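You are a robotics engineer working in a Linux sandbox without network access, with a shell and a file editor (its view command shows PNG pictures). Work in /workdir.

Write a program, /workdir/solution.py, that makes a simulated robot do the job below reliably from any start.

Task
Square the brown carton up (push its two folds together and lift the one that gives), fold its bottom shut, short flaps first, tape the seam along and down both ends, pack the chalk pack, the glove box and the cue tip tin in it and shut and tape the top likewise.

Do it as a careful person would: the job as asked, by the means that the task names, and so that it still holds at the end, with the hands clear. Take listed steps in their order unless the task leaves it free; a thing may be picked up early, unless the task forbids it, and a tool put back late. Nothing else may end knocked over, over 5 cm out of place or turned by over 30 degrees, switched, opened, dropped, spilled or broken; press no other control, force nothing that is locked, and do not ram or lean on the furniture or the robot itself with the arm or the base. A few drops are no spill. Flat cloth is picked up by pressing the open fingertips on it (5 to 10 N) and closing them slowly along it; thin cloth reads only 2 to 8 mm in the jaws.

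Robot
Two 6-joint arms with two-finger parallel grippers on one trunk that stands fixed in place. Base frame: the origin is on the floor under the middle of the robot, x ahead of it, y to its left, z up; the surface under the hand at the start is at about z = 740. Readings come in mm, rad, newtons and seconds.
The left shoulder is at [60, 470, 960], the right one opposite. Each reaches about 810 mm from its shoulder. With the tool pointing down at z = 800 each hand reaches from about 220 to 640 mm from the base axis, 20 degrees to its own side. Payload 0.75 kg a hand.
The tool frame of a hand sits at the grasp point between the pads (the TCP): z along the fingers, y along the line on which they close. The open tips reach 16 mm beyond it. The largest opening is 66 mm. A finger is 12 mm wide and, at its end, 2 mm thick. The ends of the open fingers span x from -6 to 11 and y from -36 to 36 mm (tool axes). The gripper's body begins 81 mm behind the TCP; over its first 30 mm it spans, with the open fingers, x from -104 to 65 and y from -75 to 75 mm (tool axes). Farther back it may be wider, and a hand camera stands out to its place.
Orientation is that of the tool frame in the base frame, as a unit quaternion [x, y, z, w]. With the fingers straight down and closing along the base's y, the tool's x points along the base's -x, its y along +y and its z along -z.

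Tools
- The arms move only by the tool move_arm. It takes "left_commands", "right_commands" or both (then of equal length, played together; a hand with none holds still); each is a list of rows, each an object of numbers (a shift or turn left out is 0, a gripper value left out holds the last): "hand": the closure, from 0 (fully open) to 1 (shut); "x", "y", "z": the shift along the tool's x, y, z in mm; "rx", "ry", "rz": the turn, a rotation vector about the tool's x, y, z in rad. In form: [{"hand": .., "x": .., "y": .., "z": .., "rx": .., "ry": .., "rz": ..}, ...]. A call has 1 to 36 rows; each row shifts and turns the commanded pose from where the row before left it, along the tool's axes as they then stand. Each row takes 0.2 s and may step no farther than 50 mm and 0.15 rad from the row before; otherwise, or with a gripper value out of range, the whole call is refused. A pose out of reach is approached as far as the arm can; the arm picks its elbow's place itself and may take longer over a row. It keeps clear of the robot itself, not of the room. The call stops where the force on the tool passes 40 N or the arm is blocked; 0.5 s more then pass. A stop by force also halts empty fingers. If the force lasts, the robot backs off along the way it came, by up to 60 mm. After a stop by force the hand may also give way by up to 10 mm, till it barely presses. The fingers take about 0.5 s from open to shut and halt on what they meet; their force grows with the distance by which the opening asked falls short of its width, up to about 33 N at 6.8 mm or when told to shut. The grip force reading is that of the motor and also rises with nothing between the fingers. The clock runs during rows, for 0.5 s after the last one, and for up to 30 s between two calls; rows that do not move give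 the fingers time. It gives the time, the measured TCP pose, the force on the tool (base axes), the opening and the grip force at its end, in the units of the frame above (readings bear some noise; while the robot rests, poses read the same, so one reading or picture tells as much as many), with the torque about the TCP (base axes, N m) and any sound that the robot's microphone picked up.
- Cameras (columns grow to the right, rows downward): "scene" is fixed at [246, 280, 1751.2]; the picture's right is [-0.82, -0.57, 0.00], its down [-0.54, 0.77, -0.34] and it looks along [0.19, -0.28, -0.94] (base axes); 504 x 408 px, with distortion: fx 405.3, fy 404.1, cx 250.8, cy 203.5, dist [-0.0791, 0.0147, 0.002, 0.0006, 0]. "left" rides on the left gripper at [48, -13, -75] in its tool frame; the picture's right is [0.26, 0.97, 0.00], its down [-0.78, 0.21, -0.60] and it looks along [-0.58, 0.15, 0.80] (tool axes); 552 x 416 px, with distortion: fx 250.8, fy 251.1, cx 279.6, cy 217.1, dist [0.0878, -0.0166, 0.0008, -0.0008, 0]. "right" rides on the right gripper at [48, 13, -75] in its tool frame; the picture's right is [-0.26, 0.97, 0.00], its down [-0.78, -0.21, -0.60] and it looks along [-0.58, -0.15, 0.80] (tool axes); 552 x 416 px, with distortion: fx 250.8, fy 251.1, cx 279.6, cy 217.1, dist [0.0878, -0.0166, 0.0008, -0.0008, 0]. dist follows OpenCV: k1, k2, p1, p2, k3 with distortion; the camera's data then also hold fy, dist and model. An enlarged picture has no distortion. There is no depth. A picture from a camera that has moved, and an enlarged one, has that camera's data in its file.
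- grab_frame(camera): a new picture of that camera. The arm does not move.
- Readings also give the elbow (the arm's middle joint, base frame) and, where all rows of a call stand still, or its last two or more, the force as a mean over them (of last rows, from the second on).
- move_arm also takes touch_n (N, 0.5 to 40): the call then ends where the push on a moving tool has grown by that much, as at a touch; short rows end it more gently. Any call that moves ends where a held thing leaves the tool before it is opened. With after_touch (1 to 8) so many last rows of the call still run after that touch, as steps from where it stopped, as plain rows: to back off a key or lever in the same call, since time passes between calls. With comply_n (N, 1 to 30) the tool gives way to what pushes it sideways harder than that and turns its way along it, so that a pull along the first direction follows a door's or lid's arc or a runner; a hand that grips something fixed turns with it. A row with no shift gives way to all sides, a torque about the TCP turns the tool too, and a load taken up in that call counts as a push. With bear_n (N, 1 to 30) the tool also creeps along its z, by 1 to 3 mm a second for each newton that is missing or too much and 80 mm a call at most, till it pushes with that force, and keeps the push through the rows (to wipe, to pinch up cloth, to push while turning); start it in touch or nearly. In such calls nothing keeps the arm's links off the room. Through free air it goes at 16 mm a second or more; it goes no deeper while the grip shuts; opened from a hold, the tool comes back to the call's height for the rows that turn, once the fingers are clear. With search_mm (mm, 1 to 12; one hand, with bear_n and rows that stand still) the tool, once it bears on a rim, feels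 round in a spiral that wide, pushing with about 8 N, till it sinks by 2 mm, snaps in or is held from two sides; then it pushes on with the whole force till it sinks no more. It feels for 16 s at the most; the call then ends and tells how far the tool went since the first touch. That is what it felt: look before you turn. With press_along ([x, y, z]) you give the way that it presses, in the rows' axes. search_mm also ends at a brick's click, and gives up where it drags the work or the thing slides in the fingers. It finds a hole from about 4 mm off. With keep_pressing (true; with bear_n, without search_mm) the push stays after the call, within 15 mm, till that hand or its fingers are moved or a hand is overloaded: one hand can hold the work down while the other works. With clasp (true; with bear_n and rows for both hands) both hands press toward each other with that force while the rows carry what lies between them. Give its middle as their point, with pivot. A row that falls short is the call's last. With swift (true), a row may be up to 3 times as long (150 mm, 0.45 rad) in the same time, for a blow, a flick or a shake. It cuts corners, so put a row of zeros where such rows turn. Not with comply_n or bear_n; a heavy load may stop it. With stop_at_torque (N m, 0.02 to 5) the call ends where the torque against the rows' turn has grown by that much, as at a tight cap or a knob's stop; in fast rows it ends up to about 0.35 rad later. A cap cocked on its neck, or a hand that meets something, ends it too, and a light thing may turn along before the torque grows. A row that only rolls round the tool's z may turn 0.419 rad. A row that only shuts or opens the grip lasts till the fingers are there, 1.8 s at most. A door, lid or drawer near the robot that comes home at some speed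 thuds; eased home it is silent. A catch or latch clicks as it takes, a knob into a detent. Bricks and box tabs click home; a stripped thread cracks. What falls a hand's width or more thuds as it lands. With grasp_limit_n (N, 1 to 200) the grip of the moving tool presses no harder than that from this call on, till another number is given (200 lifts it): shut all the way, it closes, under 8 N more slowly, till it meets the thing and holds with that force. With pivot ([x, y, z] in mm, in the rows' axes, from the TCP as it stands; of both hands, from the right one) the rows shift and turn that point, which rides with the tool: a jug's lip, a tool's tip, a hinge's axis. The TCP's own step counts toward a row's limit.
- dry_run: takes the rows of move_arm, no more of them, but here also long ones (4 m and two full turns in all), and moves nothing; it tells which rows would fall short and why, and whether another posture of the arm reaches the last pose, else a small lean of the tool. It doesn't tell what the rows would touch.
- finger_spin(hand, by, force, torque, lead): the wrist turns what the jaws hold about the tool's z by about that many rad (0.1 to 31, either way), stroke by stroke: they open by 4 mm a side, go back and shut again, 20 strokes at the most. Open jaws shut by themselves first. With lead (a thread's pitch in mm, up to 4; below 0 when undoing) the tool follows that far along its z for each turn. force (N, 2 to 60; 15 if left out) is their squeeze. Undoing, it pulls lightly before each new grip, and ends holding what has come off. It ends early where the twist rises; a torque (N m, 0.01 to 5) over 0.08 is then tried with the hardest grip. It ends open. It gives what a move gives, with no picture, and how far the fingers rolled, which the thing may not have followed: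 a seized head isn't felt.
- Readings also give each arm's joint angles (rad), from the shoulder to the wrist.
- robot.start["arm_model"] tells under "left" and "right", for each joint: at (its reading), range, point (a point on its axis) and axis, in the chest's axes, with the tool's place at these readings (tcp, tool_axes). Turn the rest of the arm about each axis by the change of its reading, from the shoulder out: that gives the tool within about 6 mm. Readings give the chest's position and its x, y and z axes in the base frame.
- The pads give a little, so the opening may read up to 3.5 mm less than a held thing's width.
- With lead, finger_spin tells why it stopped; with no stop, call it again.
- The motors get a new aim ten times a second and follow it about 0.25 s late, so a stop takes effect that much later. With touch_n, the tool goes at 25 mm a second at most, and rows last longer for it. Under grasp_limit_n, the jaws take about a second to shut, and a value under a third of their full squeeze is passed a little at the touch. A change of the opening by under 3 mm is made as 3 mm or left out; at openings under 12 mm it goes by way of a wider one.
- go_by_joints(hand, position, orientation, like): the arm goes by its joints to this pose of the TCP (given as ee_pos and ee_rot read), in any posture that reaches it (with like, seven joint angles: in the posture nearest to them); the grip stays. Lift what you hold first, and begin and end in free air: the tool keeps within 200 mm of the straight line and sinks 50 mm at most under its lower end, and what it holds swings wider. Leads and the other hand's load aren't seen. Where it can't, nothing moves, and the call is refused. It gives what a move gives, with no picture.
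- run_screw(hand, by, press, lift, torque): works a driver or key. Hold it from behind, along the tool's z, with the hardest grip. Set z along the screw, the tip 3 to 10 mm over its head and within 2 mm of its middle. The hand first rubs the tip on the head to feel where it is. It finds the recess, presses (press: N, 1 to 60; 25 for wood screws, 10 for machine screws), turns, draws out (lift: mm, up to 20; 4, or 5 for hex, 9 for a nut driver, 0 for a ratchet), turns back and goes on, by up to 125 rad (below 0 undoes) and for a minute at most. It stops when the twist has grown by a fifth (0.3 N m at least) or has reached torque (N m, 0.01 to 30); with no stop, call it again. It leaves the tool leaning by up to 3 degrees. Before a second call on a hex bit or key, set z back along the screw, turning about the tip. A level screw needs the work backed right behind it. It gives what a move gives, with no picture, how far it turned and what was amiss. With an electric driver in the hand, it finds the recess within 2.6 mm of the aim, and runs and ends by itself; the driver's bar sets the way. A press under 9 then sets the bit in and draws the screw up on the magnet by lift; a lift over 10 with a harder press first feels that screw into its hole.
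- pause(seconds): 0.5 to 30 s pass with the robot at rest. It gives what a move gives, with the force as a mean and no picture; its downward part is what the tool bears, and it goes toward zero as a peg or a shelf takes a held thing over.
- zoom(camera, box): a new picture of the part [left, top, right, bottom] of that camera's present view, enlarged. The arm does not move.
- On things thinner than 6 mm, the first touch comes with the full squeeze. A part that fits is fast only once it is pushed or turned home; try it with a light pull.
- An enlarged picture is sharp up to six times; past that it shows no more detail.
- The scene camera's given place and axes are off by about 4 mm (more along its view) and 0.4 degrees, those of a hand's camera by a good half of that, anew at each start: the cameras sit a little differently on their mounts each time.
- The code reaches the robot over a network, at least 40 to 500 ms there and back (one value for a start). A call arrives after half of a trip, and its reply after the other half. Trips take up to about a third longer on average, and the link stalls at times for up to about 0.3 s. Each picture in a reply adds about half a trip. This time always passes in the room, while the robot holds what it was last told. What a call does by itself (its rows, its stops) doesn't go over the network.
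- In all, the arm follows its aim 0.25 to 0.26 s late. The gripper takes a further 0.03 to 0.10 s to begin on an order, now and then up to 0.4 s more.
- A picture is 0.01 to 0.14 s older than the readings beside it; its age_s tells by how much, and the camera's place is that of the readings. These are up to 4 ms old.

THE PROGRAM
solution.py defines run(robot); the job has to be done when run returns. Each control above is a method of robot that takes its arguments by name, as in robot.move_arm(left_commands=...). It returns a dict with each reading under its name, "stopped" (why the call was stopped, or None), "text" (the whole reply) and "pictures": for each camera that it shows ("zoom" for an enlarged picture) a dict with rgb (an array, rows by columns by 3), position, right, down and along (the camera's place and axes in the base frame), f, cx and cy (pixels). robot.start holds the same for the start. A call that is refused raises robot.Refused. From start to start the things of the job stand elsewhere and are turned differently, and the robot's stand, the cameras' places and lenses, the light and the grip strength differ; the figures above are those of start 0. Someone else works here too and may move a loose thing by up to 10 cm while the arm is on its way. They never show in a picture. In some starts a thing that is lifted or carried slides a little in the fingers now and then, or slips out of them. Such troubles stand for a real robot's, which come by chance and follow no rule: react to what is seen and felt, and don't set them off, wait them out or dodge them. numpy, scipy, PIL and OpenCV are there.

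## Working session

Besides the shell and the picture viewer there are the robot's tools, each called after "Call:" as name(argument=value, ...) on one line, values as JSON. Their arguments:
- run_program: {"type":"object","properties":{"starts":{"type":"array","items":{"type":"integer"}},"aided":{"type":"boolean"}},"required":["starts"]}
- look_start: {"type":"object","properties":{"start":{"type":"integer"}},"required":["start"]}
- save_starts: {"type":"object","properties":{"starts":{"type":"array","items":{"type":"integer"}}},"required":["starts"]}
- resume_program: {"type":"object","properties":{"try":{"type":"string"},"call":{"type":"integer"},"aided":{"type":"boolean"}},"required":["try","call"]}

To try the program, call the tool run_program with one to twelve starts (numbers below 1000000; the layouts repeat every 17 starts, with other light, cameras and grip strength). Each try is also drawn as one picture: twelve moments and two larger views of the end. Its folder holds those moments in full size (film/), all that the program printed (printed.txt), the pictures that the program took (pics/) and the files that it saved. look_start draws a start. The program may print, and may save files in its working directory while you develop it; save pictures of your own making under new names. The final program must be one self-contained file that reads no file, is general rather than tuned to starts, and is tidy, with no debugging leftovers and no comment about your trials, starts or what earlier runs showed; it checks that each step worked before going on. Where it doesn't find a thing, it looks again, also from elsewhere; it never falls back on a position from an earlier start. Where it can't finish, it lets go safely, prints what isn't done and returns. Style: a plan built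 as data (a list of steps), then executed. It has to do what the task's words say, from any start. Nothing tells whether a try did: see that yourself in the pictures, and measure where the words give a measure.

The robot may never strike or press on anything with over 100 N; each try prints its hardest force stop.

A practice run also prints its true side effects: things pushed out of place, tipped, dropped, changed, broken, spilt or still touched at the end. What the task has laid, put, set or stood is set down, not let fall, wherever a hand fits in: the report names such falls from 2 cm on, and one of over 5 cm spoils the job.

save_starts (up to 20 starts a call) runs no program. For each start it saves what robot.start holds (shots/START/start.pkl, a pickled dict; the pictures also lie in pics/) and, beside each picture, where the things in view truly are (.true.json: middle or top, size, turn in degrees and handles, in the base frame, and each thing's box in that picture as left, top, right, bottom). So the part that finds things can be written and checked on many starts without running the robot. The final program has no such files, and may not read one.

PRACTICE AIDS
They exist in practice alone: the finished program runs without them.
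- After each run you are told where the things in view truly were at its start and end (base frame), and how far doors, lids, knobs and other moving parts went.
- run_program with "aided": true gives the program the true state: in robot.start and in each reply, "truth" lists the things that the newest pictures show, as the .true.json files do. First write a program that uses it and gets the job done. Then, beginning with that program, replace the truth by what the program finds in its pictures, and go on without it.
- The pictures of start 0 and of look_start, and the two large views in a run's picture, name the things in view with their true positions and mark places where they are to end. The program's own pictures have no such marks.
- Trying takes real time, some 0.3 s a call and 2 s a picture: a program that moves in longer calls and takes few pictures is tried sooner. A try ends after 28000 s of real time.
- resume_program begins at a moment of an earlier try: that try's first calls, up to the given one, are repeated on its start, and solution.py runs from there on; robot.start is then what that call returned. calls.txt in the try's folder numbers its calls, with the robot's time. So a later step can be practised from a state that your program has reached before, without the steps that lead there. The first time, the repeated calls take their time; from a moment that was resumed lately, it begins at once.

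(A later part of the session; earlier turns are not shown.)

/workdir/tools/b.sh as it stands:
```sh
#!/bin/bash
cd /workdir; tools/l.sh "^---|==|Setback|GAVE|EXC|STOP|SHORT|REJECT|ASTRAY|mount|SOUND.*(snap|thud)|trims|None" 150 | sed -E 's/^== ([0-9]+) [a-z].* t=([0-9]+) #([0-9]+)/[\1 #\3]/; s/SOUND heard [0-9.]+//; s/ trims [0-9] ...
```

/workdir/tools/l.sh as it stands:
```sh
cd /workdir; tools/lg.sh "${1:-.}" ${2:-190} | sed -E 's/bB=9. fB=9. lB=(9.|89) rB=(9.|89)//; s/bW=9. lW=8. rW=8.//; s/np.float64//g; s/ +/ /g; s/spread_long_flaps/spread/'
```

Call:
run_program(starts=[33,24,17,21,22,25,30,32], aided=true)

```text
start 33: the program ran to its end; ended at 859 s after 496 calls; force stops 0; side effects: none; picture: runs/087_start33/film.png
truly, at the start (base frame, mm): brown carton middle [413.0, -84.0, 742.0], turned -66.0 degrees; chalk pack middle [685.0, 148.0, 753.0], turned 124.0 degrees; brown carton inside top [372.0, -102.0, 818.0], turned -66.0 degrees; glove box middle [522.0, 268.0, 756.0], turned -144.0 degrees; cue tip tin middle [439.0, 147.0, 752.0], turned 125.0 degrees; brown carton left bottom flap middle [321.0, -86.0, 748.0], turned to 0.0 degrees (shut 90.0, open 0.0); brown carton front bottom flap middle [331.0, -120.0, 742.0], turned to 0.0 degrees (shut 90.0, open 0.0); brown carton left wall middle [399.0, -52.0, 748.0], turned to 2.0 degrees (shut 90.0, open 0.0); brown carton left top flap middle [476.0, -18.0, 748.0], turned to 0.0 degrees (shut 90.0, open 0.0); brown carton front top flap middle [494.0, -48.0, 742.0], turned to 0.0 degrees (shut 90.0, open 0.0); brown carton back bottom flap middle [391.0, -257.0, 751.0], turned to 0.0 degrees (shut 90.0, open 0.0); brown carton back wall middle [473.0, -221.0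, 751.0], turned to 178.0 degrees (shut 90.0, open 0.0); brown carton right bottom flap middle [409.0, -288.0, 744.0], turned to -0.0 degrees (shut 90.0, open 0.0); brown carton right wall middle [487.0, -254.0, 744.0], turned to 2.0 degrees (shut 90.0, open 0.0); brown carton back top flap middle [554.0, -186.0, 751.0], turned to 0.0 degrees (shut 90.0, open 0.0); brown carton right top flap middle [564.0, -220.0, 744.0], turned to -0.0 degrees (shut 90.0, open 0.0)
truly, at the end (base frame, mm): brown carton middle [354.0, -38.0, 792.0], turned 6.0 degrees; brown carton back top flap middle [372.0, -152.0, 843.0], turned to 90.2 degrees (shut 90.0, open 0.0); brown carton left top flap middle [291.0, -120.0, 839.0], turned to 90.0 degrees (shut 90.0, open 0.0); brown carton front top flap middle [358.0, -76.0, 843.0], turned to 90.3 degrees (shut 90.0, open 0.0); brown carton back wall middle [376.0, -190.0, 792.0], turned to 92.6 degrees (shut 90.0, open 0.0); brown carton right top flap middle [438.0, -107.0, 839.0], turned to 90.2 degrees (shut 90.0, open 0.0); brown carton left wall middle [254.0, -125.0, 792.0], turned to 87.4 degrees (shut 90.0, open 0.0); brown carton right wall middle [476.0, -102.0, 792.0], turned to 87.4 degrees (shut 90.0, open 0.0); brown carton back bottom flap middle [372.0, -152.0, 742.0], turned to 90.0 degrees (shut 90.0, open 0.0)
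truly, parts that move: brown carton left bottom flap turns from 90 (shut) to 0 (open) degrees: 0 at the start, 0 to 150.2 on the way, 89.7 at the end; brown carton front bottom flap turns from 90 (shut) to 0 (open) degrees: 0 at the start, -2.2 to 90.3 on the way, 90 at the end; brown carton left wall turns from 90 (shut) to 0 (open) degrees: 2 at the start, 2 to 135 on the way, 87.4 at the end; brown carton left top flap turns from 90 (shut) to 0 (open) degrees: 0 at the start, 0 to 150.5 on the way, 90 at the end; brown carton front top flap turns from 90 (shut) to 0 (open) degrees: 0 at the start, -47 to 90.3 on the way, 90.3 at the end; brown carton back bottom flap turns from 90 (shut) to 0 (open) degrees: 0 at the start, -1.5 to 90.3 on the way, 90 at the end; brown carton back wall turns from 90 (shut) to 0 (open) degrees: 178 at the start, 45 to 178 on the way, 92.6 at the end; brown carton right bottom flap turns from 90 (shut) to 0 (open) degrees: -0 at the start, -0 to 149.9 on the way, 89.7 at the end

start 24: the program ran to its end; ended at 965 s after 473 calls; force stops 0; side effects: none; picture: runs/087_start24/film.png
truly, at the start (base frame, mm): brown carton middle [344.0, -6.0, 742.0], turned -88.0 degrees; chalk pack middle [432.0, 296.0, 753.0], turned -161.0 degrees; brown carton inside top [300.0, -8.0, 818.0], turned -88.0 degrees; glove box middle [658.0, 180.0, 756.0], turned 106.0 degrees; cue tip tin middle [549.0, -10.0, 752.0], turned -177.0 degrees; brown carton back top flap middle [439.0, -152.0, 751.0], turned to 0.0 degrees (shut 90.0, open 0.0); brown carton back wall middle [350.0, -156.0, 751.0], turned to 178.0 degrees (shut 90.0, open 0.0); brown carton back bottom flap middle [261.0, -159.0, 751.0], turned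 to 0.0 degrees (shut 90.0, open 0.0); brown carton front top flap middle [433.0, -3.0, 742.0], turned to 0.0 degrees (shut 90.0, open 0.0); brown carton left top flap middle [428.0, 32.0, 748.0], turned to 0.0 degrees (shut 90.0, open 0.0); brown carton left wall middle [343.0, 29.0, 748.0], turned to 2.0 degrees (shut 90.0, open 0.0); brown carton front bottom flap middle [256.0, -9.0, 742.0], turned to 0.0 degrees (shut 90.0, open 0.0); brown carton left bottom flap middle [258.0, 26.0, 748.0], turned to 0.0 degrees (shut 90.0, open 0.0); red tape gun middle [437.0, -422.0, 769.0], turned 0.0 degrees; leaflet middle [770.0, -133.0, 873.0], turned -80.0 degrees
truly, at the end (base frame, mm): brown carton middle [386.0, -186.0, 792.0], turned -174.0 degrees; brown carton front top flap middle [383.0, -148.0, 843.0], turned to 90.3 degrees (shut 90.0, open 0.0); brown carton right top flap middle [304.0, -116.0, 838.0], turned to 91.7 degrees (shut 90.0, open 0.0); brown carton back top flap middle [372.0, -72.0, 843.0], turned to 90.4 degrees (shut 90.0, open 0.0); brown carton left top flap middle [451.0, -103.0, 838.0], turned to 91.2 degrees (shut 90.0, open 0.0); brown carton right wall middle [266.0, -121.0, 792.0], turned to 88.9 degrees (shut 90.0, open 0.0); brown carton back wall middle [369.0, -34.0, 792.0], turned to 91.1 degrees (shut 90.0, open 0.0); brown carton left wall middle [489.0, -99.0, 792.0], turned to 88.9 degrees (shut 90.0, open 0.0)
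truly, parts that move: brown carton back top flap turns from 90 (shut) to 0 (open) degrees: 0 at the start, -48.4 to 90.4 on the way, 90.4 at the end; brown carton back wall turns from 90 (shut) to 0 (open) degrees: 178 at the start, 45 to 178 on the way, 91.1 at the end; brown carton back bottom flap turns from 90 (shut) to 0 (open) degrees: 0 at the start, 0 to 90.3 on the way, 90 at the end; brown carton front top flap turns from 90 (shut) to 0 (open) degrees: 0 at the start, -45.4 to 90.3 on the way, 90.3 at the end; brown carton left top flap turns from 90 (shut) to 0 (open) degrees: 0 at the start, 0 to 149.3 on the way, 91.2 at the end; brown carton left wall turns from 90 (shut) to 0 (open) degrees: 2 at the start, 2 to 135 on the way, 88.9 at the end; brown carton front bottom flap turns from 90 (shut) to 0 (open) degrees: 0 at the start, -1.2 to 90.3 on the way, 90 at the end; brown carton left bottom flap turns from 90 (shut) to 0 (open) degrees: 0 at the start, 0 to 150 on the way, 89.7 at the end

start 17: the program ran to its end; ended at 916 s after 488 calls; force stops 0; side effects: none; picture: runs/087_start17/film.png
truly, at the start (base frame, mm): brown carton middle [453.0, -30.0, 742.0], turned -91.0 degrees; chalk pack middle [568.0, 331.0, 753.0], turned 122.0 degrees; brown carton inside top [408.0, -29.0, 818.0], turned -91.0 degrees; glove box middle [475.0, 191.0, 756.0], turned 31.0 degrees; cue tip tin middle [331.0, 147.0, 752.0], turned -173.0 degrees; brown carton left bottom flap middle [369.0, 7.0, 748.0], turned to 0.0 degrees (shut 90.0, open 0.0); brown carton front bottom flap middle [364.0, -28.0, 742.0], turned to 0.0 degrees (shut 90.0, open 0.0); brown carton back bottom flap middle [361.0, -178.0, 751.0], turned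 to 0.0 degrees (shut 90.0, open 0.0); brown carton left wall middle [454.0, 5.0, 748.0], turned to 2.0 degrees (shut 90.0, open 0.0); brown carton right bottom flap middle [364.0, -213.0, 744.0], turned to -0.0 degrees (shut 90.0, open 0.0); brown carton back wall middle [450.0, -180.0, 751.0], turned to 178.0 degrees (shut 90.0, open 0.0); brown carton right wall middle [449.0, -215.0, 744.0], turned to 2.0 degrees (shut 90.0, open 0.0); brown carton left top flap middle [539.0, 3.0, 748.0], turned to 0.0 degrees (shut 90.0, open 0.0); brown carton front top flap middle [542.0, -32.0, 742.0], turned to 0.0 degrees (shut 90.0, open 0.0); brown carton back top flap middle [539.0, -182.0, 751.0], turned to 0.0 degrees (shut 90.0, open 0.0)
truly, at the end (base frame, mm): brown carton middle [388.0, -192.0, 792.0], turned -175.0 degrees; brown carton front top flap middle [384.0, -154.0, 843.0], turned to 90.3 degrees (shut 90.0, open 0.0); brown carton right top flap middle [304.0, -121.0, 839.0], turned to 90.1 degrees (shut 90.0, open 0.0); brown carton back top flap middle [371.0, -77.0, 843.0], turned to 90.3 degrees (shut 90.0, open 0.0); brown carton left top flap middle [451.0, -110.0, 839.0], turned to 90.3 degrees (shut 90.0, open 0.0); brown carton right wall middle [266.0, -126.0, 792.0], turned to 87.6 degrees (shut 90.0, open 0.0); brown carton back wall middle [367.0, -39.0, 792.0], turned to 92.4 degrees (shut 90.0, open 0.0); brown carton left wall middle [489.0, -105.0, 792.0], turned to 87.6 degrees (shut 90.0, open 0.0)
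truly, parts that move: brown carton left bottom flap turns from 90 (shut) to 0 (open) degrees: 0 at the start, 0 to 150.3 on the way, 89.7 at the end; brown carton front bottom flap turns from 90 (shut) to 0 (open) degrees: 0 at the start, -1.7 to 90.3 on the way, 90 at the end; brown carton back bottom flap turns from 90 (shut) to 0 (open) degrees: 0 at the start, 0 to 90.3 on the way, 90 at the end; brown carton left wall turns from 90 (shut) to 0 (open) degrees: 2 at the start, 2 to 135 on the way, 87.6 at the end; brown carton right bottom flap turns from 90 (shut) to 0 (open) degrees: -0 at the start, -0 to 149.6 on the way, 89.7 at the end; brown carton back wall turns from 90 (shut) to 0 (open) degrees: 178 at the start, 45 to 178 on the way, 92.4 at the end; brown carton right wall turns from 90 (shut) to 0 (open) degrees: 2 at the start, 2 to 135 on the way, 87.6 at the end; brown carton left top flap turns from 90 (shut) to 0 (open) degrees: 0 at the start, -0.3 to 150.9 on the way, 90.3 at the end

start 21: the program ran to its end; ended at 759 s after 445 calls; force stops 0; side effects: none; picture: runs/087_start21/film.png
truly, at the start (base frame, mm): brown carton middle [424.0, -56.0, 742.0], turned -114.0 degrees; chalk pack middle [512.0, 155.0, 753.0], turned -159.0 degrees; brown carton inside top [383.0, -38.0, 818.0], turned -114.0 degrees; glove box middle [352.0, 291.0, 756.0], turned -149.0 degrees; cue tip tin middle [283.0, 110.0, 752.0], turned -2.0 degrees; brown carton back bottom flap middle [283.0, -158.0, 751.0], turned to 0.0 degrees (shut 90.0, open 0.0); brown carton back wall middle [365.0, -193.0, 751.0], turned to 178.0 degrees (shut 90.0, open 0.0); brown carton front bottom flap middle [343.0, -20.0, 742.0], turned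 to 0.0 degrees (shut 90.0, open 0.0); brown carton left bottom flap middle [361.0, 10.0, 748.0], turned to 0.0 degrees (shut 90.0, open 0.0); brown carton left wall middle [438.0, -24.0, 748.0], turned to 2.0 degrees (shut 90.0, open 0.0); brown carton back top flap middle [446.0, -229.0, 751.0], turned to 0.0 degrees (shut 90.0, open 0.0); brown carton front top flap middle [506.0, -91.0, 742.0], turned to 0.0 degrees (shut 90.0, open 0.0); brown carton left top flap middle [516.0, -58.0, 748.0], turned to 0.0 degrees (shut 90.0, open 0.0); leaflet middle [731.0, -142.0, 873.0], turned -88.0 degrees
truly, at the end (base frame, mm): brown carton middle [408.0, 61.0, 792.0], turned 1.0 degrees; chalk pack middle [384.0, -36.0, 759.0], turned -90.0 degrees; brown carton inside top [409.0, -16.0, 748.0], turned 1.0 degrees; glove box middle [352.0, 291.0, 756.0], turned -149.0 degrees; cue tip tin middle [465.0, 249.0, 752.0], turned 12.0 degrees; brown carton front top flap middle [408.0, 76.0, 878.0], turned to -23.4 degrees (shut 90.0, open 0.0); brown carton back top flap middle [410.0, -108.0, 878.0], turned to -23.8 degrees (shut 90.0, open 0.0); brown carton left top flap middle [297.0, -17.0, 877.0], turned to -0.0 degrees (shut 90.0, open 0.0); brown carton right top flap middle [521.0, -15.0, 877.0], turned to -0.0 degrees (shut 90.0, open 0.0); brown carton left wall middle [297.0, -17.0, 792.0], turned to 89.9 degrees (shut 90.0, open 0.0); brown carton back wall middle [410.0, -93.0, 792.0], turned to 90.1 degrees (shut 90.0, open 0.0); brown carton right wall middle [521.0, -15.0, 792.0], turned to 89.9 degrees (shut 90.0, open 0.0); brown carton front bottom flap middle [408.0, 22.0, 742.0], turned to 90.2 degrees (shut 90.0, open 0.0); brown carton left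 bottom flap middle [335.0, -17.0, 746.0], turned to 89.9 degrees (shut 90.0, open 0.0); brown carton right bottom flap middle [482.0, -16.0, 746.0], turned to 89.9 degrees (shut 90.0, open 0.0)
truly, parts that move: brown carton back bottom flap turns from 90 (shut) to 0 (open) degrees: 0 at the start, 0 to 90.3 on the way, 90 at the end; brown carton back wall turns from 90 (shut) to 0 (open) degrees: 178 at the start, 45 to 178 on the way, 90.1 at the end; brown carton front bottom flap turns from 90 (shut) to 0 (open) degrees: 0 at the start, -1.5 to 90.3 on the way, 90.2 at the end; brown carton left bottom flap turns from 90 (shut) to 0 (open) degrees: 0 at the start, 0 to 150.5 on the way, 89.9 at the end; brown carton left wall turns from 90 (shut) to 0 (open) degrees: 2 at the start, 2 to 135 on the way, 89.9 at the end; brown carton back top flap turns from 90 (shut) to 0 (open) degrees: 0 at the start, -45.6 to 2.6 on the way, -23.8 at the end; brown carton front top flap turns from 90 (shut) to 0 (open) degrees: 0 at the start, -45.1 to 4.2 on the way, -23.4 at the end; brown carton left top flap turns from 90 (shut) to 0 (open) degrees: 0 at the start, 0 to 0 on the way, -0 at the end

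start 22: the program ran to its end; ended at 1109 s after 594 calls; force stops 0; side effects: none; picture: runs/087_start22/film.png
truly, at the start (base frame, mm): brown carton middle [424.0, -86.0, 742.0], turned -88.0 degrees; chalk pack middle [672.0, 221.0, 753.0], turned -28.0 degrees; brown carton inside top [380.0, -88.0, 818.0], turned -88.0 degrees; glove box middle [469.0, 90.0, 756.0], turned 34.0 degrees; cue tip tin middle [347.0, 236.0, 752.0], turned -24.0 degrees; brown carton back bottom flap middle [342.0, -240.0, 751.0], turned to 0.0 degrees (shut 90.0, open 0.0); brown carton front bottom flap middle [335.0, -90.0, 742.0], turned to 0.0 degrees (shut 90.0, open 0.0); brown carton left bottom flap middle [338.0, -55.0, 748.0], turned to 0.0 degrees (shut 90.0, open 0.0); brown carton right bottom flap middle [347.0, -275.0, 744.0], turned to -0.0 degrees (shut 90.0, open 0.0); brown carton back wall middle [431.0, -236.0, 751.0], turned to 178.0 degrees (shut 90.0, open 0.0); brown carton left wall middle [423.0, -51.0, 748.0], turned to 2.0 degrees (shut 90.0, open 0.0); brown carton right wall middle [432.0, -271.0, 744.0], turned to 2.0 degrees (shut 90.0, open 0.0); brown carton back top flap middle [519.0, -232.0, 751.0], turned to 0.0 degrees (shut 90.0, open 0.0); brown carton front top flap middle [513.0, -83.0, 742.0], turned to 0.0 degrees (shut 90.0, open 0.0); brown carton left top flap middle [508.0, -48.0, 748.0], turned to 0.0 degrees (shut 90.0, open 0.0); brown carton right top flap middle [517.0, -268.0, 744.0], turned to -0.0 degrees (shut 90.0, open 0.0)
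truly, at the end (base frame, mm): brown carton middle [370.0, -35.0, 792.0], turned 7.0 degrees; brown carton back top flap middle [382.0, -150.0, 843.0], turned to 90.2 degrees (shut 90.0, open 0.0); brown carton left top flap middle [305.0, -121.0, 839.0], turned to 90.1 degrees (shut 90.0, open 0.0); brown carton front top flap middle [375.0, -73.0, 843.0], turned to 90.3 degrees (shut 90.0, open 0.0); brown carton back wall middle [387.0, -188.0, 792.0], turned to 89.2 degrees (shut 90.0, open 0.0); brown carton right top flap middle [451.0, -101.0, 839.0], turned to 90.0 degrees (shut 90.0, open 0.0); brown carton left wall middle [267.0, -126.0, 792.0], turned to 90.8 degrees (shut 90.0, open 0.0); brown carton back bottom flap middle [382.0, -150.0, 742.0], turned to 90.0 degrees (shut 90.0, open 0.0); brown carton right wall middle [489.0, -97.0, 792.0], turned to 90.8 degrees (shut 90.0, open 0.0)
truly, parts that move: brown carton back bottom flap turns from 90 (shut) to 0 (open) degrees: 0 at the start, 0 to 90.3 on the way, 90 at the end; brown carton front bottom flap turns from 90 (shut) to 0 (open) degrees: 0 at the start, -1.4 to 90.3 on the way, 90 at the end; brown carton left bottom flap turns from 90 (shut) to 0 (open) degrees: 0 at the start, 0 to 149.7 on the way, 89.7 at the end; brown carton right bottom flap turns from 90 (shut) to 0 (open) degrees: -0 at the start, -0 to 149.8 on the way, 89.7 at the end; brown carton back wall turns from 90 (shut) to 0 (open) degrees: 178 at the start, 45.1 to 178 on the way, 89.2 at the end; brown carton left wall turns from 90 (shut) to 0 (open) degrees: 2 at the start, 2 to 134.9 on the way, 90.8 at the end; brown carton right wall turns from 90 (shut) to 0 (open) degrees: 2 at the start, 2 to 134.9 on the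 way, 90.8 at the end; brown carton back top flap turns from 90 (shut) to 0 (open) degrees: 0 at the start, -45.9 to 90.3 on the way, 90.2 at the end

start 25: the program ran to its end; ended at 438 s after 286 calls; force stops 0; side effects: none; picture: runs/087_start25/film.png
truly, at the start (base frame, mm): brown carton middle [455.0, -55.0, 742.0], turned -90.0 degrees; chalk pack middle [616.0, 193.0, 753.0], turned -109.0 degrees; brown carton inside top [410.0, -55.0, 818.0], turned -90.0 degrees; glove box middle [497.0, 154.0, 756.0], turned -129.0 degrees; cue tip tin middle [409.0, 254.0, 752.0], turned 49.0 degrees; brown carton front bottom flap middle [366.0, -55.0, 742.0], turned to 0.0 degrees (shut 90.0, open 0.0); brown carton left bottom flap middle [370.0, -20.0, 748.0], turned to 0.0 degrees (shut 90.0, open 0.0); brown carton back bottom flap middle [366.0, -205.0, 751.0], turned to 0.0 degrees (shut 90.0, open 0.0); brown carton left wall middle [455.0, -20.0, 748.0], turned to 2.0 degrees (shut 90.0, open 0.0); brown carton back wall middle [455.0, -205.0, 751.0], turned to 178.0 degrees (shut 90.0, open 0.0); brown carton left top flap middle [540.0, -20.0, 748.0], turned to 0.0 degrees (shut 90.0, open 0.0); brown carton front top flap middle [544.0, -55.0, 742.0], turned to 0.0 degrees (shut 90.0, open 0.0); brown carton back top flap middle [544.0, -205.0, 751.0], turned to 0.0 degrees (shut 90.0, open 0.0)
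truly, at the end (base frame, mm): brown carton middle [336.0, -184.0, 866.0], turned 1.0 degrees; chalk pack middle [519.0, 400.0, 753.0], turned 89.0 degrees; brown carton inside top [335.0, -108.0, 911.0], turned 1.0 degrees; glove box middle [496.0, 248.0, 756.0], turned -74.0 degrees; cue tip tin middle [409.0, 254.0, 752.0], turned 49.0 degrees; brown carton back bottom flap middle [340.0, -69.0, 917.0], turned to 90.3 degrees (shut 90.0, open 0.0); brown carton right bottom flap middle [411.0, -105.0, 913.0], turned to 90.1 degrees (shut 90.0, open 0.0); brown carton front bottom flap middle [335.0, -146.0, 917.0], turned to 90.3 degrees (shut 90.0, open 0.0); brown carton back wall middle [340.0, -31.0, 866.0], turned to 92.5 degrees (shut 90.0, open 0.0); brown carton left bottom flap middle [264.0, -110.0, 913.0], turned to 90.3 degrees (shut 90.0, open 0.0); brown carton right wall middle [450.0, -106.0, 866.0], turned to 87.5 degrees (shut 90.0, open 0.0); brown carton left wall middle [226.0, -109.0, 866.0], turned to 87.5 degrees (shut 90.0, open 0.0); brown carton right top flap middle [450.0, -106.0, 782.0], turned to -0.0 degrees (shut 90.0, open 0.0); brown carton front top flap middle [336.0, -184.0, 778.0], turned to 0.9 degrees (shut 90.0, open 0.0); red tape gun middle [640.0, -268.0, 769.0], turned -166.0 degrees
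truly, parts that move: brown carton front bottom flap turns from 90 (shut) to 0 (open) degrees: 0 at the start, -1.8 to 90.3 on the way, 90.3 at the end; brown carton left bottom flap turns from 90 (shut) to 0 (open) degrees: 0 at the start, 0 to 150.1 on the way, 90.3 at the end; brown carton back bottom flap turns from 90 (shut) to 0 (open) degrees: 0 at the start, 0 to 90.4 on the way, 90.3 at the end; brown carton left wall turns from 90 (shut) to 0 (open) degrees: 2 at the start, 2 to 135 on the way, 87.5 at the end; brown carton back wall turns from 90 (shut) to 0 (open) degrees: 178 at the start, 45 to 178 on the way, 92.5 at the end; brown carton left top flap turns from 90 (shut) to 0 (open) degrees: 0 at the start, 0 to 0 on the way, -0 at the end; brown carton front top flap turns from 90 (shut) to 0 (open) degrees: 0 at the start, -0.6 to 3.7 on the way, 0.9 at the end; brown carton back top flap turns from 90 (shut) to 0 (open) degrees: 0 at the start, -1.9 to 4.8 on the way, 1.5 at the end

start 30: the program ran to its end; ended at 1033 s after 486 calls; force stops 0; side effects: none; picture: runs/087_start30/film.png
truly, at the start (base frame, mm): brown carton middle [455.0, -55.0, 742.0], turned -90.0 degrees; chalk pack middle [620.0, 269.0, 753.0], turned -163.0 degrees; brown carton inside top [410.0, -55.0, 818.0], turned -90.0 degrees; glove box middle [552.0, 107.0, 756.0], turned 0.0 degrees; cue tip tin middle [470.0, 214.0, 752.0], turned 68.0 degrees; brown carton back bottom flap middle [366.0, -205.0, 751.0], turned to 0.0 degrees (shut 90.0, open 0.0); brown carton back wall middle [455.0, -205.0, 751.0], turned to 178.0 degrees (shut 90.0, open 0.0); brown carton front bottom flap middle [366.0, -55.0, 742.0], turned to 0.0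 degrees (shut 90.0, open 0.0); brown carton left bottom flap middle [370.0, -20.0, 748.0], turned to 0.0 degrees (shut 90.0, open 0.0); brown carton left wall middle [455.0, -20.0, 748.0], turned to 2.0 degrees (shut 90.0, open 0.0); brown carton back top flap middle [544.0, -205.0, 751.0], turned to 0.0 degrees (shut 90.0, open 0.0); brown carton front top flap middle [544.0, -55.0, 742.0], turned to 0.0 degrees (shut 90.0, open 0.0); brown carton left top flap middle [540.0, -20.0, 748.0], turned to 0.0 degrees (shut 90.0, open 0.0); red tape gun middle [484.0, -463.0, 769.0], turned 5.0 degrees; leaflet middle [829.0, -130.0, 873.0], turned -90.0 degrees
truly, at the end (base frame, mm): brown carton middle [387.0, -186.0, 792.0], turned -174.0 degrees; brown carton front top flap middle [383.0, -148.0, 843.0], turned to 90.3 degrees (shut 90.0, open 0.0); brown carton right top flap middle [304.0, -118.0, 839.0], turned to 90.1 degrees (shut 90.0, open 0.0); brown carton back top flap middle [371.0, -72.0, 843.0], turned to 90.3 degrees (shut 90.0, open 0.0); brown carton left top flap middle [450.0, -103.0, 839.0], turned to 90.2 degrees (shut 90.0, open 0.0); brown carton right wall middle [266.0, -123.0, 792.0], turned to 88.7 degrees (shut 90.0, open 0.0); brown carton back wall middle [367.0, -34.0, 792.0], turned to 91.3 degrees (shut 90.0, open 0.0); brown carton left wall middle [488.0, -97.0, 792.0], turned to 88.7 degrees (shut 90.0, open 0.0)
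truly, parts that move: brown carton back bottom flap turns from 90 (shut) to 0 (open) degrees: 0 at the start, 0 to 90.3 on the way, 90 at the end; brown carton back wall turns from 90 (shut) to 0 (open) degrees: 178 at the start, 45 to 178 on the way, 91.3 at the end; brown carton front bottom flap turns from 90 (shut) to 0 (open) degrees: 0 at the start, -1.4 to 90.3 on the way, 90 at the end; brown carton left bottom flap turns from 90 (shut) to 0 (open) degrees: 0 at the start, 0 to 150 on the way, 89.7 at the end; brown carton left wall turns from 90 (shut) to 0 (open) degrees: 2 at the start, 2 to 135 on the way, 88.7 at the end; brown carton back top flap turns from 90 (shut) to 0 (open) degrees: 0 at the start, -49.5 to 90.3 on the way, 90.3 at the end; brown carton front top flap turns from 90 (shut) to 0 (open) degrees: 0 at the start, -46.5 to 90.3 on the way, 90.3 at the end; brown carton left top flap turns from 90 (shut) to 0 (open) degrees: 0 at the start, 0 to 149.2 on the way, 90.2 at the end

start 32: the program ran to its end; ended at 1030 s after 484 calls; force stops 0; side effects: none; picture: runs/087_start32/film.png
truly, at the start (base frame, mm): brown carton middle [455.0, -55.0, 742.0], turned -90.0 degrees; chalk pack middle [643.0, 159.0, 753.0], turned -134.0 degrees; brown carton inside top [410.0, -55.0, 818.0], turned -90.0 degrees; glove box middle [472.0, 116.0, 756.0], turned -47.0 degrees; cue tip tin middle [387.0, 232.0, 752.0], turned -81.0 degrees; brown carton back bottom flap middle [366.0, -205.0, 751.0], turned to 0.0 degrees (shut 90.0, open 0.0); brown carton front bottom flap middle [366.0, -55.0, 742.0], turned to 0.0 degrees (shut 90.0, open 0.0); brown carton left bottom flap middle [370.0, -20.0, 748.0],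 turned to 0.0 degrees (shut 90.0, open 0.0); brown carton right bottom flap middle [370.0, -240.0, 744.0], turned to -0.0 degrees (shut 90.0, open 0.0); brown carton back wall middle [455.0, -205.0, 751.0], turned to 178.0 degrees (shut 90.0, open 0.0); brown carton left wall middle [455.0, -20.0, 748.0], turned to 2.0 degrees (shut 90.0, open 0.0); brown carton right wall middle [455.0, -240.0, 744.0], turned to 2.0 degrees (shut 90.0, open 0.0); brown carton back top flap middle [544.0, -205.0, 751.0], turned to 0.0 degrees (shut 90.0, open 0.0); brown carton front top flap middle [544.0, -55.0, 742.0], turned to 0.0 degrees (shut 90.0, open 0.0); brown carton left top flap middle [540.0, -20.0, 748.0], turned to 0.0 degrees (shut 90.0, open 0.0); brown carton right top flap middle [540.0, -240.0, 744.0], turned to -0.0 degrees (shut 90.0, open 0.0)
truly, at the end (base frame, mm): brown carton middle [358.0, -36.0, 792.0], turned 6.0 degrees; brown carton back top flap middle [376.0, -151.0, 843.0], turned to 90.2 degrees (shut 90.0, open 0.0); brown carton left top flap middle [295.0, -118.0, 839.0], turned to 90.0 degrees (shut 90.0, open 0.0); brown carton front top flap middle [362.0, -74.0, 843.0], turned to 90.3 degrees (shut 90.0, open 0.0); brown carton back wall middle [380.0, -189.0, 792.0], turned to 92.6 degrees (shut 90.0, open 0.0); brown carton right top flap middle [442.0, -107.0, 839.0], turned to 90.2 degrees (shut 90.0, open 0.0); brown carton left wall middle [258.0, -124.0, 792.0], turned to 87.4 degrees (shut 90.0, open 0.0); brown carton back bottom flap middle [376.0, -151.0, 742.0], turned to 90.0 degrees (shut 90.0, open 0.0); brown carton right wall middle [480.0, -102.0, 792.0], turned to 87.4 degrees (shut 90.0, open 0.0)
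truly, parts that move: brown carton back bottom flap turns from 90 (shut) to 0 (open) degrees: 0 at the start, -1.5 to 90.3 on the way, 90 at the end; brown carton front bottom flap turns from 90 (shut) to 0 (open) degrees: 0 at the start, -2.9 to 90.3 on the way, 90 at the end; brown carton left bottom flap turns from 90 (shut) to 0 (open) degrees: 0 at the start, 0 to 150.1 on the way, 89.7 at the end; brown carton right bottom flap turns from 90 (shut) to 0 (open) degrees: -0 at the start, -0 to 150.1 on the way, 89.7 at the end; brown carton back wall turns from 90 (shut) to 0 (open) degrees: 178 at the start, 45 to 178 on the way, 92.6 at the end; brown carton left wall turns from 90 (shut) to 0 (open) degrees: 2 at the start, 2 to 135 on the way, 87.4 at the end; brown carton right wall turns from 90 (shut) to 0 (open) degrees: 2 at the start, 2 to 135 on the way, 87.4 at the end; brown carton back top flap turns from 90 (shut) to 0 (open) degrees: 0 at the start, -48.2 to 90.3 on the way, 90.2 at the end
```

```bash
cd /workdir; tools/b.sh; grep DRAW runs/087*/log.txt
```

```text
22:08:18 
--- runs/087_start17 [0 #0] res 0.25 [1 #81] [2 #119] [3 #141] [4 #155] [5 #169] [6 #196] mount droop 83 n29 s0.81 d0.9 op 21.8 snap [7 #230] [8 #240] [9 #256] [10 #274] [11 #288] [12 #323] [13 #352] [14 #377] [15 #405] [16 #432] mount droop 80 n25 s0.69 d1.5 op 21.8 snap [17 #466] [18 #476] [19 #484] [20 #487] == end t=916 #488 
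--- runs/087_start21 [0 #0] res 0.22 [1 #82] [2 #120] [3 #142] [4 #156] [5 #170] [6 #197] mount droop 75 n23 s0.68 d1.4 op 21.8 snap [7 #229] [8 #237] [9 #245] [10 #263] [11 #277] [12 #302] glove box #312 None n41 s1.00 d8.6 err None [352 291 756] glove box #320 None n41 s1.00 d8.6 err None [352 291 756] glove box #328 None n36 s1.00 d8.6 err None [352 291 756] glove box #336 None n36 s1.00 d8.6 err None [352 291 756] glove box #344 None n41 s1.00 d8.6 err None [352 291 756] 
Setback while trying to pack the glove box: the glove box could not be taken glove box #359 None n43 s1.00 d8.6 err None [352 291 756] glove box #367 None n40 s1.00 d8.6 err None [352 291 756] glove box #375 None n41 s1.00 d8.6 err None [352 291 756] glove box #383 None n43 s1.00 d8.6 err None [352 291 756] glove box #391 None n42 s1.00 d8.6 err None [352 291 756] 
Setback while trying to pack the glove box: the glove box could not be taken glove box #407 None n42 s1.00 d8.6 err None [352 291 756] glove box #415 None n49 s1.00 d8.6 err None [352 291 756] glove box #423 None n45 s1.00 d8.6 err None [352 291 756] glove box #431 None n42 s1.00 d8.6 err None [352 291 756] glove box #439 None n41 s1.00 d8.6 err None [352 291 756] 
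Setback while trying to pack the glove box: the glove box could not be taken GAVE UP 
--- runs/087_start22 [0 #0] res 0.23 [1 #80] [2 #118] 
carton #126 [495.8 -84.7 0.9 2 0 0 0 0 ] n31 s0.89 d10.0 REJECT err [71.8 1.3 -1.1] bW=178 lW=2 rW=2 [3 #145] [4 #159] [5 #173] [6 #200] mount droop 80 n49 s0.89 d1.0 op 21.8 snap [7 #234] [8 #262] 
carton #286 [290.8 -155.8 4.3 90.3 90 90 90 90 ] n33 s1.00 d3.3 REJECT err [-1.5 -0.2 0.3] bB=44 fB=44 lB=89 rB=89 bt=1 ft=1 bW=90 lW=90 rW=90 mount droop 69 n30 s0.68 d1.2 op 21.8 snap [9 #355] 
carton #363 [343.7 -107.5 3.5 88.7 90 90 90 90 ] n29 s0.97 d2.1 REJECT err [1.4 2.2 2.5] ft=2 bW=89 lW=91 rW=91 [10 #378] [11 #397] [12 #421] [13 #450] [14 #475] [15 #503] [16 #530] mount droop 64 n12 s0.43 d1.4 op 21.8 rip, snap [17 #564] [18 #574] [19 #590] [20 #593] == end t=1108 #594 
--- runs/087_start24 [0 #0] res 0.19 [1 #82] [2 #120] [3 #142] [4 #156] [5 #170] [6 #197] mount droop 73 n20 s0.83 d1.5 op 21.8 snap [7 #229] [8 #237] [9 #245] [10 #263] [11 #277] [12 #301] [13 #341] [14 #366] [15 #394] [16 #421] mount droop 71 n11 s0.65 d2.7 op 21.8 rip, snap [17 #453] [18 #461] [19 #469] [20 #472] == end t=965 #473 
--- runs/087_start25 [0 #0] res 0.41 [1 #80] [2 #126] [3 #148] [4 #162] [5 #176] [6 #203] mount droop 75 n21 s0.78 d1.5 op 21.7 snap [7 #235] thud 
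STOP 407.9 stopped in row 6 (right hand): the held thing left the tool; the commanded pose is now the measured one 
Setback while trying to lay the tape gun down: a move was stopped: stopped in row 6 (right hand): the held thing left the tool; the commanded pose is 
Setback while trying to lay the tape gun down: the right arm cannot reach [658 -250 940] 
Setback while trying to lay the tape gun down: the right arm cannot reach [657 -250 940] 
Setback while trying to lay the tape gun down: the right arm cannot reach [657 -249 940] 
Setback while trying to lay the tape gun down: the right arm cannot reach [657 -250 940] 
Setback while trying to lay the tape gun down: the right arm cannot reach [657 -250 940] 
Setback while trying to lay the tape gun down: the right arm cannot reach [659 -252 940] 
Setback while trying to lay the tape gun down: the right arm cannot reach [657 -250 940] 
Setback while trying to lay the tape gun down: the right arm cannot reach [659 -252 940] GAVE UP 
--- runs/087_start30 [0 #0] res 0.17 [1 #80] [2 #102] [3 #124] [4 #138] [5 #152] [6 #179] mount droop 79 n22 s0.85 d1.6 op 21.8 snap [7 #213] [8 #223] [9 #231] [10 #249] [11 #263] 
Setback while trying to pack the chalk pack: the chalk pack cannot be grasped where it lies [12 #322] [13 #351] [14 #376] [15 #404] [16 #431] mount droop 74 n26 s0.76 d1.6 op 21.8 snap [17 #463] [18 #474] [19 #482] [20 #485] == end t=1032 #486 
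--- runs/087_start32 [0 #0] res 0.20 [1 #81] [2 #127] 
carton #135 [524.3 -53.4 -0.4 2 0 0 0 0 ] n28 s0.70 d10.0 REJECT err [69.3 1.6 -0.4] bW=178 lW=2 rW=2 [3 #154] [4 #168] [5 #182] [6 #209] mount droop 76 n27 s0.93 d1.5 op 21.6 snap [7 #243] [8 #253] [9 #261] [10 #279] [11 #293] [12 #317] [13 #346] [14 #371] [15 #399] [16 #426] mount droop 78 n28 s0.82 d1.6 op 21.6 snap [17 #461] [18 #472] [19 #480] [20 #483] == end t=1030 #484 
--- runs/087_start33 [0 #0] res 0.20 [1 #80] [2 #136] [3 #158] [4 #172] [5 #186] 
carton #206 [340.4 -115 2 95 -1 81 -3 3 ] n43 s0.98 d2.6 REJECT err [6.4 -4.7 2 ] bB=-1 fB=-1 lB=89 rB=89 ft=1 [6 #218] mount droop 83 n28 s0.72 d1.0 op 21.6 snap [7 #250] [8 #258] [9 #274] [10 #292] [11 #306] [12 #330] [13 #359] [14 #384] [15 #417] [16 #444] mount droop 84 n38 s0.83 d0.8 op 21.6 rip, snap [17 #476] [18 #484] [19 #492] [20 #495] == end t=859 #496 
runs/087_start25/log.txt:  DRAW chalk pack True [617.  197.7  71.3]
runs/087_start32/log.txt:  DRAW chalk pack True [648.5 158.5  45.7]
```

```bash
cd /workdir && sed -n 130,442p src/p2_see.py
```

```text
UPTURNED_SAG = 9.0
ROLL_MIDDLE, ROLL_RADIUS = np.array([36, 9, GUN_MIDDLE]), 53.5
TAPE_ROLL = drum(ROLL_MIDDLE, ROLL_RADIUS, 48)


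def gun_handle(length):
    """So much of the rounded handle as lies next to the roll."""
    middle = (-24 - length / 2, -17, GUN_MIDDLE)
    return block(middle, (length, 24, 24)) + block(middle, (length - 2, 18, 30))


def upturned(parts):
    """Parts of the gun turned over about the line on which the fingers close on its handle, which then sinks."""
    return Boxes.of(parts).placed(np.eye(3), -HANDLE).placed(turn(Y * 184.5), HANDLE - Z * UPTURNED_SAG)


def on_edge(parts):
    """Parts of the gun standing on its roll and the handle's tail, the roll over the origin."""
    return Boxes.of(parts).placed(np.eye(3), -ROLL_MIDDLE).placed(turn(-Y * 20.6) @ turn(-X * 90), Z * ROLL_RADIUS)


# Each colour is one or more ranges: middle hue, half their width and least saturation.
CARD = ((30.5, 7.5, 0.32),)
RED = ((2, 9, 0.3),)
WARM = ((15, 27, 0.25),)
ORANGE = ((17.5, 5.5, 0.38), (21, 6, 0.79))
GREEN = ((130, 30, 0.28),)
BLUE = ((218, 22, 0.28),)

Kind = namedtuple("Kind", "colour shape size period")
CHALK, GLOVE, TIN = "chalk pack", "glove box", "cue tip tin"
GUN, UPTURNED_GUN, GUN_ON_EDGE = "tape gun", "upturned tape gun", "tape gun on edge"
KINDS = {
    CHALK: Kind(BLUE, Boxes.of(block((0, 0, 13), (96, 49, 26))), (96, 49, 26), 180),
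    GLOVE: Kind(GREEN, Boxes.of(block((0, 0, 16), (80, 44, 32))), (80, 44, 32), 180),
    TIN: Kind(ORANGE, Boxes.of(drum((0, 0, 20), 25.3, 8, 6)), (51, 51, 24), 0),
    GUN: Kind(WARM, Boxes.of(TAPE_ROLL + gun_handle(129)), (307, 125, 58), 360),
    UPTURNED_GUN: Kind(WARM, upturned(TAPE_ROLL + gun_handle(129)), (307, 125, 58), 360),
    GUN_ON_EDGE: Kind(WARM, on_edge(TAPE_ROLL + gun_handle(129)), (280, 58, 160), 360),
}
# The tape roll's colour is too like the card's to search by, so the gun is sought by what shows of its red hub and handle.
SOUGHT = {
    **KINDS,
    GUN: Kind(RED, Boxes.of(drum((36, 9, 50), 38, 6) + gun_handle(129)), (240, 76, 58), 360),
    UPTURNED_GUN: Kind(RED, upturned(block((-101, -17, GUN_MIDDLE), (102, 23, 24)) + block((36, 33, 5), (46, 22, 4))), (240, 60, 58), 360),
    GUN_ON_EDGE: Kind(RED, on_edge(gun_handle(129)), (129, 60, 50), 360),
}


def on_table(shape, pose):
    return shape.placed(turn(Z * pose[2]), [pose[0], pose[1], TABLE])


# ---------------------------------------------------------------- seeing

def ramp(v):
    return np.clip(v, 0, 1)


def tint(rgb, colour):
    """How surely, from 0 to 1, white-balanced pixels are of a colour."""
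    hue, saturation, value = np.moveaxis(cv2.cvtColor(rgb, cv2.COLOR_RGB2HSV), -1, 0)
    depth = np.max([np.minimum((half - np.abs(wrap(hue - middle))) / 2, (saturation - least) / 0.08)
                    for middle, half, least in colour], 0)
    return ramp(depth + 0.5) * ramp((value - 0.22) / 0.12)


def table_grey(rgb):
    rgb = rgb[::2, ::2].reshape(-1, 3) + 2.0
    grey = (np.ptp(np.log(rgb), axis=1) < 0.16) & (rgb.mean(1) > 65)
    return np.median(rgb[grey], 0) if grey.sum() > 1500 else None


Match = namedtuple("Match", "box place ray normal pixel")


class View:
    """A picture, undistorted and white-balanced, with the place of its camera."""

    def __init__(self, camera, picture, white, joints):
        self.camera, self.joints = camera, joints
        self.f, self.centre = picture["f"], np.array([picture["cx"], picture["cy"]])
        rgb = np.ascontiguousarray(picture["rgb"])
        if picture.get("dist") is not None:
            given, wanted = (np.array([[self.f, 0, self.centre[0]], [0, fy, self.centre[1]], [0, 0, 1]])
                             for fy in (picture.get("fy", self.f), self.f))
            rgb = cv2.undistort(rgb, given, np.array(picture["dist"], float), None, wanted)
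        self.rgb = (cv2.GaussianBlur(rgb.astype(np.float32), (0, 0), 0.5) + 2) / np.float32(white)
        self.size = np.array(rgb.shape[1::-1])
        u, _, v = np.linalg.svd(np.column_stack([picture["right"], picture["down"], picture["along"]]))
        self.given = self.C, self.R = np.array(picture["position"], float), u @ v
        self.dusk = 0.38
        self.votes = {}

    def lit(self, rgb):
        """Pixels darker than `dusk` may be the robot, so they say nothing about what is behind."""
        return ramp((rgb.mean(-1) - self.dusk) / 0.12)

    def corrected(self, trim):
        """The camera's true place, from six numbers for its mount and six for its arm's joints."""
        C, R = self.given
        if self.joints is None:
            return C + trim[:3], turn(trim[3:6]) @ R
        p0, R0 = forward(self.camera, self.joints)
        p1, R1 = forward(self.camera, self.joints + np.radians(trim[6:]))
        return p1 + R1 @ (R0.T @ (C - p0) + trim[:3]), R1 @ turn(trim[3:6]) @ R0.T @ R

    def pixels(self, rays):
        return np.clip(self.centre + self.f * rays[..., :2] / np.maximum(rays[..., 2:], 1e-3), -8000, 8000)

    def project(self, points):
        return self.pixels((points - self.C) @ self.R)

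    def sample(self, pixels):
        return cv2.remap(self.rgb, pixels.astype(np.float32), None, cv2.INTER_LINEAR, borderValue=(0.01,) * 3)

    def vote(self, colour):
        """Per pixel: for the colour (1), against it (-1) or silent (0)."""
        if colour not in self.votes:
            own = cv2.morphologyEx(tint(self.rgb, colour), cv2.MORPH_CLOSE, np.ones((3, 3)))
            self.votes[colour] = own - (1 - own) * self.lit(self.rgb)
        return self.votes[colour]

    def cover(self, corners, colour):
        """The votes within a shape's outline and the outline's area, both in square mm."""
        rays = (corners - self.C) @ self.R
        pixels = self.pixels(rays)
        low = np.clip(pixels.min((0, 1)), 0, self.size).astype(int)
        high = np.clip(pixels.max((0, 1)) + 2, 0, self.size).astype(int)
        if (high <= low).any():
            return np.zeros(2)
        mask = np.zeros((high - low)[::-1], np.uint8)
        for box in np.round((pixels - low) * 8).astype(np.int32):
            cv2.fillConvexPoly(mask, cv2.convexHull(box), 1, shift=3)
        area = cv2.countNonZero(mask) * (max(rays[..., 2].mean(), 50) / self.f) ** 2
        return area * np.array([cv2.mean(self.vote(colour)[low[1]:high[1], low[0]:high[0]], mask)[0], 1])

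    def blobs(self, colour, height, least):
        """Where patches of a colour would lie if they were at that height."""
        _, _, stats, middles = cv2.connectedComponentsWithStats((self.vote(colour) > 0.5).astype(np.uint8))
        for area, middle in zip(stats[1:, 4], middles[1:]):
            ray = self.R @ np.append((middle - self.centre) / self.f, 1)
            depth = (height - self.C[2]) / min(ray[2], -1e-3)
            if area > 12 and area * (depth / self.f) ** 2 > least:
                yield self.C + ray * depth

    def contrast(self, points, directions):
        """How plainly, from 0 to 1, the picture shows an edge of the given direction at each point."""
        pixels = self.project(points)
        along = self.project(points + directions) - pixels
        along /= np.linalg.norm(along, axis=1)[:, None] + 1e-9
        across = along[:, ::-1] * [-1, 1]
        rows = [np.log(0.06 + self.sample(pixels[:, None] + along[:, None] * s + across[:, None] * np.arange(-3, 4)[:, None]))
                for s in (-3, 0, 3)]
        steps = np.array([row[:, 2:] - row[:, :-2] for row in rows])
        steady = np.linalg.norm(steps.mean(0), axis=2) - 1.5 * np.linalg.norm(steps.std(0), axis=2)
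        return ramp(steady.max(1) / 0.1)

    def match(self, shape, marks, colour, reach, camera):
        """Finds the picture's colour edges within so many pixels of the shape's outline."""
        (box, axis, place), (C, R) = marks, camera
        ray = shape.points(box, place) - C
        ray /= np.linalg.norm(ray, axis=1)[:, None]
        normal = np.cross(ray, shape.axes[box, axis])
        slant, pixels = np.linalg.norm(normal, axis=1), self.pixels(ray @ R)
        k = np.nonzero((slant > 0.3) & (pixels > 4).all(1) & (pixels < self.size - 5).all(1))[0]
        ray, normal = ray[k], normal[k] / slant[k, None]
        ahead, behind = (shape.hit_by(C, ray + s / self.f * normal) for s in (0.15, -0.15))
        normal[ahead] *= -1
        k, ray, normal = (v[ahead != behind] for v in (k, ray, normal))
        bold = shape.hit_by(C, ray - 4 / self.f * normal) & ~shape.hit_by(C, ray + 5 / self.f * normal)
        k, ray, normal = k[bold], ray[bold] @ R, normal[bold] @ R
        pixel = ray[:, 2] ** 1.5 / self.f
        if not len(k):
            return Match(box[k], place[k], ray, normal, pixel)
        t = np.arange(-reach - 4, reach + 4.1, 0.5)
        rgb = self.sample(self.pixels(ray[:, None] + normal[:, None] * (t * pixel[:, None])[..., None]))
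        own = tint(rgb, colour)
        inside, outside = (np.cumsum(np.pad(v, ((0, 0), (1, 0))), 1) for v in (own, (1 - own) * self.lit(rgb)))
        j = np.arange(8, len(t) - 8)
        clear = (inside[:, j - 1] - inside[:, j - 8]) * (outside[:, j + 9] - outside[:, j + 2]) / 49
        best = (clear * (1 - 0.25 * (t[j] / reach) ** 2)).argmax(1)
        rows = np.arange(len(k))
        across = (rgb - rgb.mean(2, keepdims=True))[rows[:, None], j[best][:, None] + np.arange(-7, 8)]
        fall = np.einsum("nij,nj->ni", across[:, :-1] - across[:, 1:], across[:, :4].mean(1) - across[:, -4:].mean(1))
        fall = np.maximum(fall, 0) ** 2 + 1e-12
        shift = t[j[best]] + fall @ np.arange(-3.25, 3.5, 0.5) / fall.sum(1)
        ray = ray + normal * (shift * pixel)[:, None]
        good = clear[rows, best] > 0.55
        return Match(box[k][good], place[k][good], ray[good], normal[good], pixel[good])


def misfit(camera, shape, match):
    """How many pixels the shape's outline lies outside the matched edges."""
    ray = (shape.points(match.box, match.place) - camera[0]) @ camera[1]
    return ((ray / np.linalg.norm(ray, axis=1)[:, None] - match.ray) * match.normal).sum(1) / match.pixel


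def least_squares(residuals, x, prior, spread, scale, rounds):
    """Robust Gauss-Newton with a Gaussian prior; gives the estimate and its standard deviations."""
    stiffness = np.diag((2 * scale / np.asarray(spread, float)) ** 2)
    for _ in range(rounds):
        r = residuals(x)
        J = np.column_stack([(residuals(x + 1e-3 * e) - r) / 1e-3 for e in np.eye(len(x))])
        w = 1 / (1 + (r / scale) ** 2)
        H = J.T @ (J * w[:, None]) + stiffness
        x = x - np.linalg.solve(H, J.T @ (w * r) + stiffness @ (x - prior))
    return x, 2 * scale * np.sqrt(np.diag(np.linalg.inv(H)))


def cover(views, shape, colour):
    corners = shape.corners()
    return sum(view.cover(corners, colour) for view in views)


def climb(views, build, colour, x, steps, halvings):
    """Pattern search for the parameters whose outlines hold most of the colour and least else."""
    x, steps = np.array(x, float), np.array(steps, float)
    best = cover(views, build(x), colour)[0]
    for _ in range(halvings):
        for _ in range(12):
            before = best
            for move in np.diag(steps)[steps > 0]:
                for trial in (x + move, x - move):
                    score = cover(views, build(trial), colour)[0]
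                    if score > best + 1:
                        x, best = trial, score
                        break
            if best == before:
                break
        steps /= 2
    return x, best


Fit = namedtuple("Fit", "x doubt edges share matches")


def refine(views, build, colour, x, spread, reaches=(8, 4, 3), spacing=9, nudge=0.25):
    """Fits the parameters to the colour edges; counts the edges that agree and their share of those found.

    Each camera may turn a little as well, since none is placed exactly.
    """
    n, build = len(x), lru_cache(2)(build)
    prior = x = np.concatenate([x, np.zeros(2 * len(views))])
    spread = np.concatenate([spread, np.full(2 * len(views), nudge)])
    marks = build(tuple(x[:n])).marks(spacing)

    def cameras(trial):
        return [(view.C, view.R @ turn([*angles, 0])) for view, angles in zip(views, trial[n:].reshape(-1, 2))]

    def residuals(trial):
        shape = build(tuple(trial[:n]))
        return np.concatenate([misfit(camera, shape, match) for camera, match in zip(cameras(trial), matches)])

    for reach in reaches:
        matches = [view.match(build(tuple(x[:n])), marks, colour, reach, camera) for view, camera in zip(views, cameras(x))]
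        x, doubt = least_squares(residuals, x, prior, spread, reach / 5, 3)
    agree = np.abs(residuals(x)) < 1.5
    return Fit(x[:n], doubt[:n], int(agree.sum()), agree.sum() / max(1, len(agree)), matches)


def search(views, kind, guess):
    """The rough poses at which a kind of thing explains much of its colour, the best first."""
    anchor = kind.shape.centres[0] * [1, 1, 0]
    shape = kind.shape.placed(np.eye(3), -anchor)

    def build(x):
        return on_table(shape, x)

    seeds = []
    for view in views:
        for p in view.blobs(kind.colour, TABLE + 0.8 * kind.size[2], 0.15 * kind.size[1] ** 2):
            if 200 < p[0] < 800 and abs(p[1]) < 800 and all(norm(p - s) > 30 for s in seeds):
                seeds.append(p)
    starts = [(p[0], p[1], yaw) for p in seeds for yaw in range(0, max(kind.period, 1), 60)]
    starts += [] if guess is None else [guess + turn(Z * guess[2]) @ anchor]
    steps = np.array([kind.size[1] / 4, kind.size[1] / 4, 16 * bool(kind.period)])
    peaks, poses = sorted((climb(views, build, kind.colour, s, steps, 3) for s in starts), key=lambda peak: -peak[1]), []
    for x, score in peaks:
        if not poses or score > 0.5 * peaks[0][1] and len(poses) < 2 and abs(wrap(x[2] - poses[0][2], kind.period or 1)) > 120:
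            x, _ = climb(views, build, kind.colour, x, steps / 4, 3)
            poses.append(x - turn(Z * x[2]) @ anchor)
    return poses


Sighting = namedtuple("Sighting", "merit name pose")


def sightings(views, name, guess):
    """The poses (x, y, yaw) at which a loose thing's outline fits the views."""
    kind, sought = KINDS[name], SOUGHT[name]
    for x in search(views, sought, guess):
        fit = refine(views, lambda x: on_table(kind.shape, x), kind.colour, x, (10, 10, 10 if kind.period else 0.01), spacing=4)
        seen = max(view.cover(on_table(sought.shape, fit.x).corners(), sought.colour)[0] for view in views)
        whole = len({box for match in fit.matches for box in match.box}) / len(kind.shape.centres)
        if fit.edges >= 15 and fit.share >= 0.6 and fit.doubt.max() <= 4 and seen >= 0.3 * sought.size[1] ** 2 and whole >= 0.5:
            yield Sighting(fit.edges * seen, name, np.array([fit.x[0], fit.x[1], wrap(fit.x[2], kind.period or 360)]))


def find_thing(views, names, guesses):
    """The best sighting of a thing that may lie in any of the ways named, or None."""
    found = [sighting for name in names for sighting in sightings(views, name, guesses.get(name))]
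    return max(found, key=lambda sighting: sighting.merit, default=None)


def has_moved(views, name, pose):
    """Whether views from close by, which tell little along a long thing, show it away from its pose."""
    kind = KINDS[name]
    shifts = [np.abs((seen - pose) @ turn(Z * pose[2])) for seen in search(views, SOUGHT[name], pose)]
    return all(along > min(kind.size[0] / 3, 32) or across > 14 or abs(wrap(spin, kind.period or 1)) > 12
               for along, across, spin in shifts)
```

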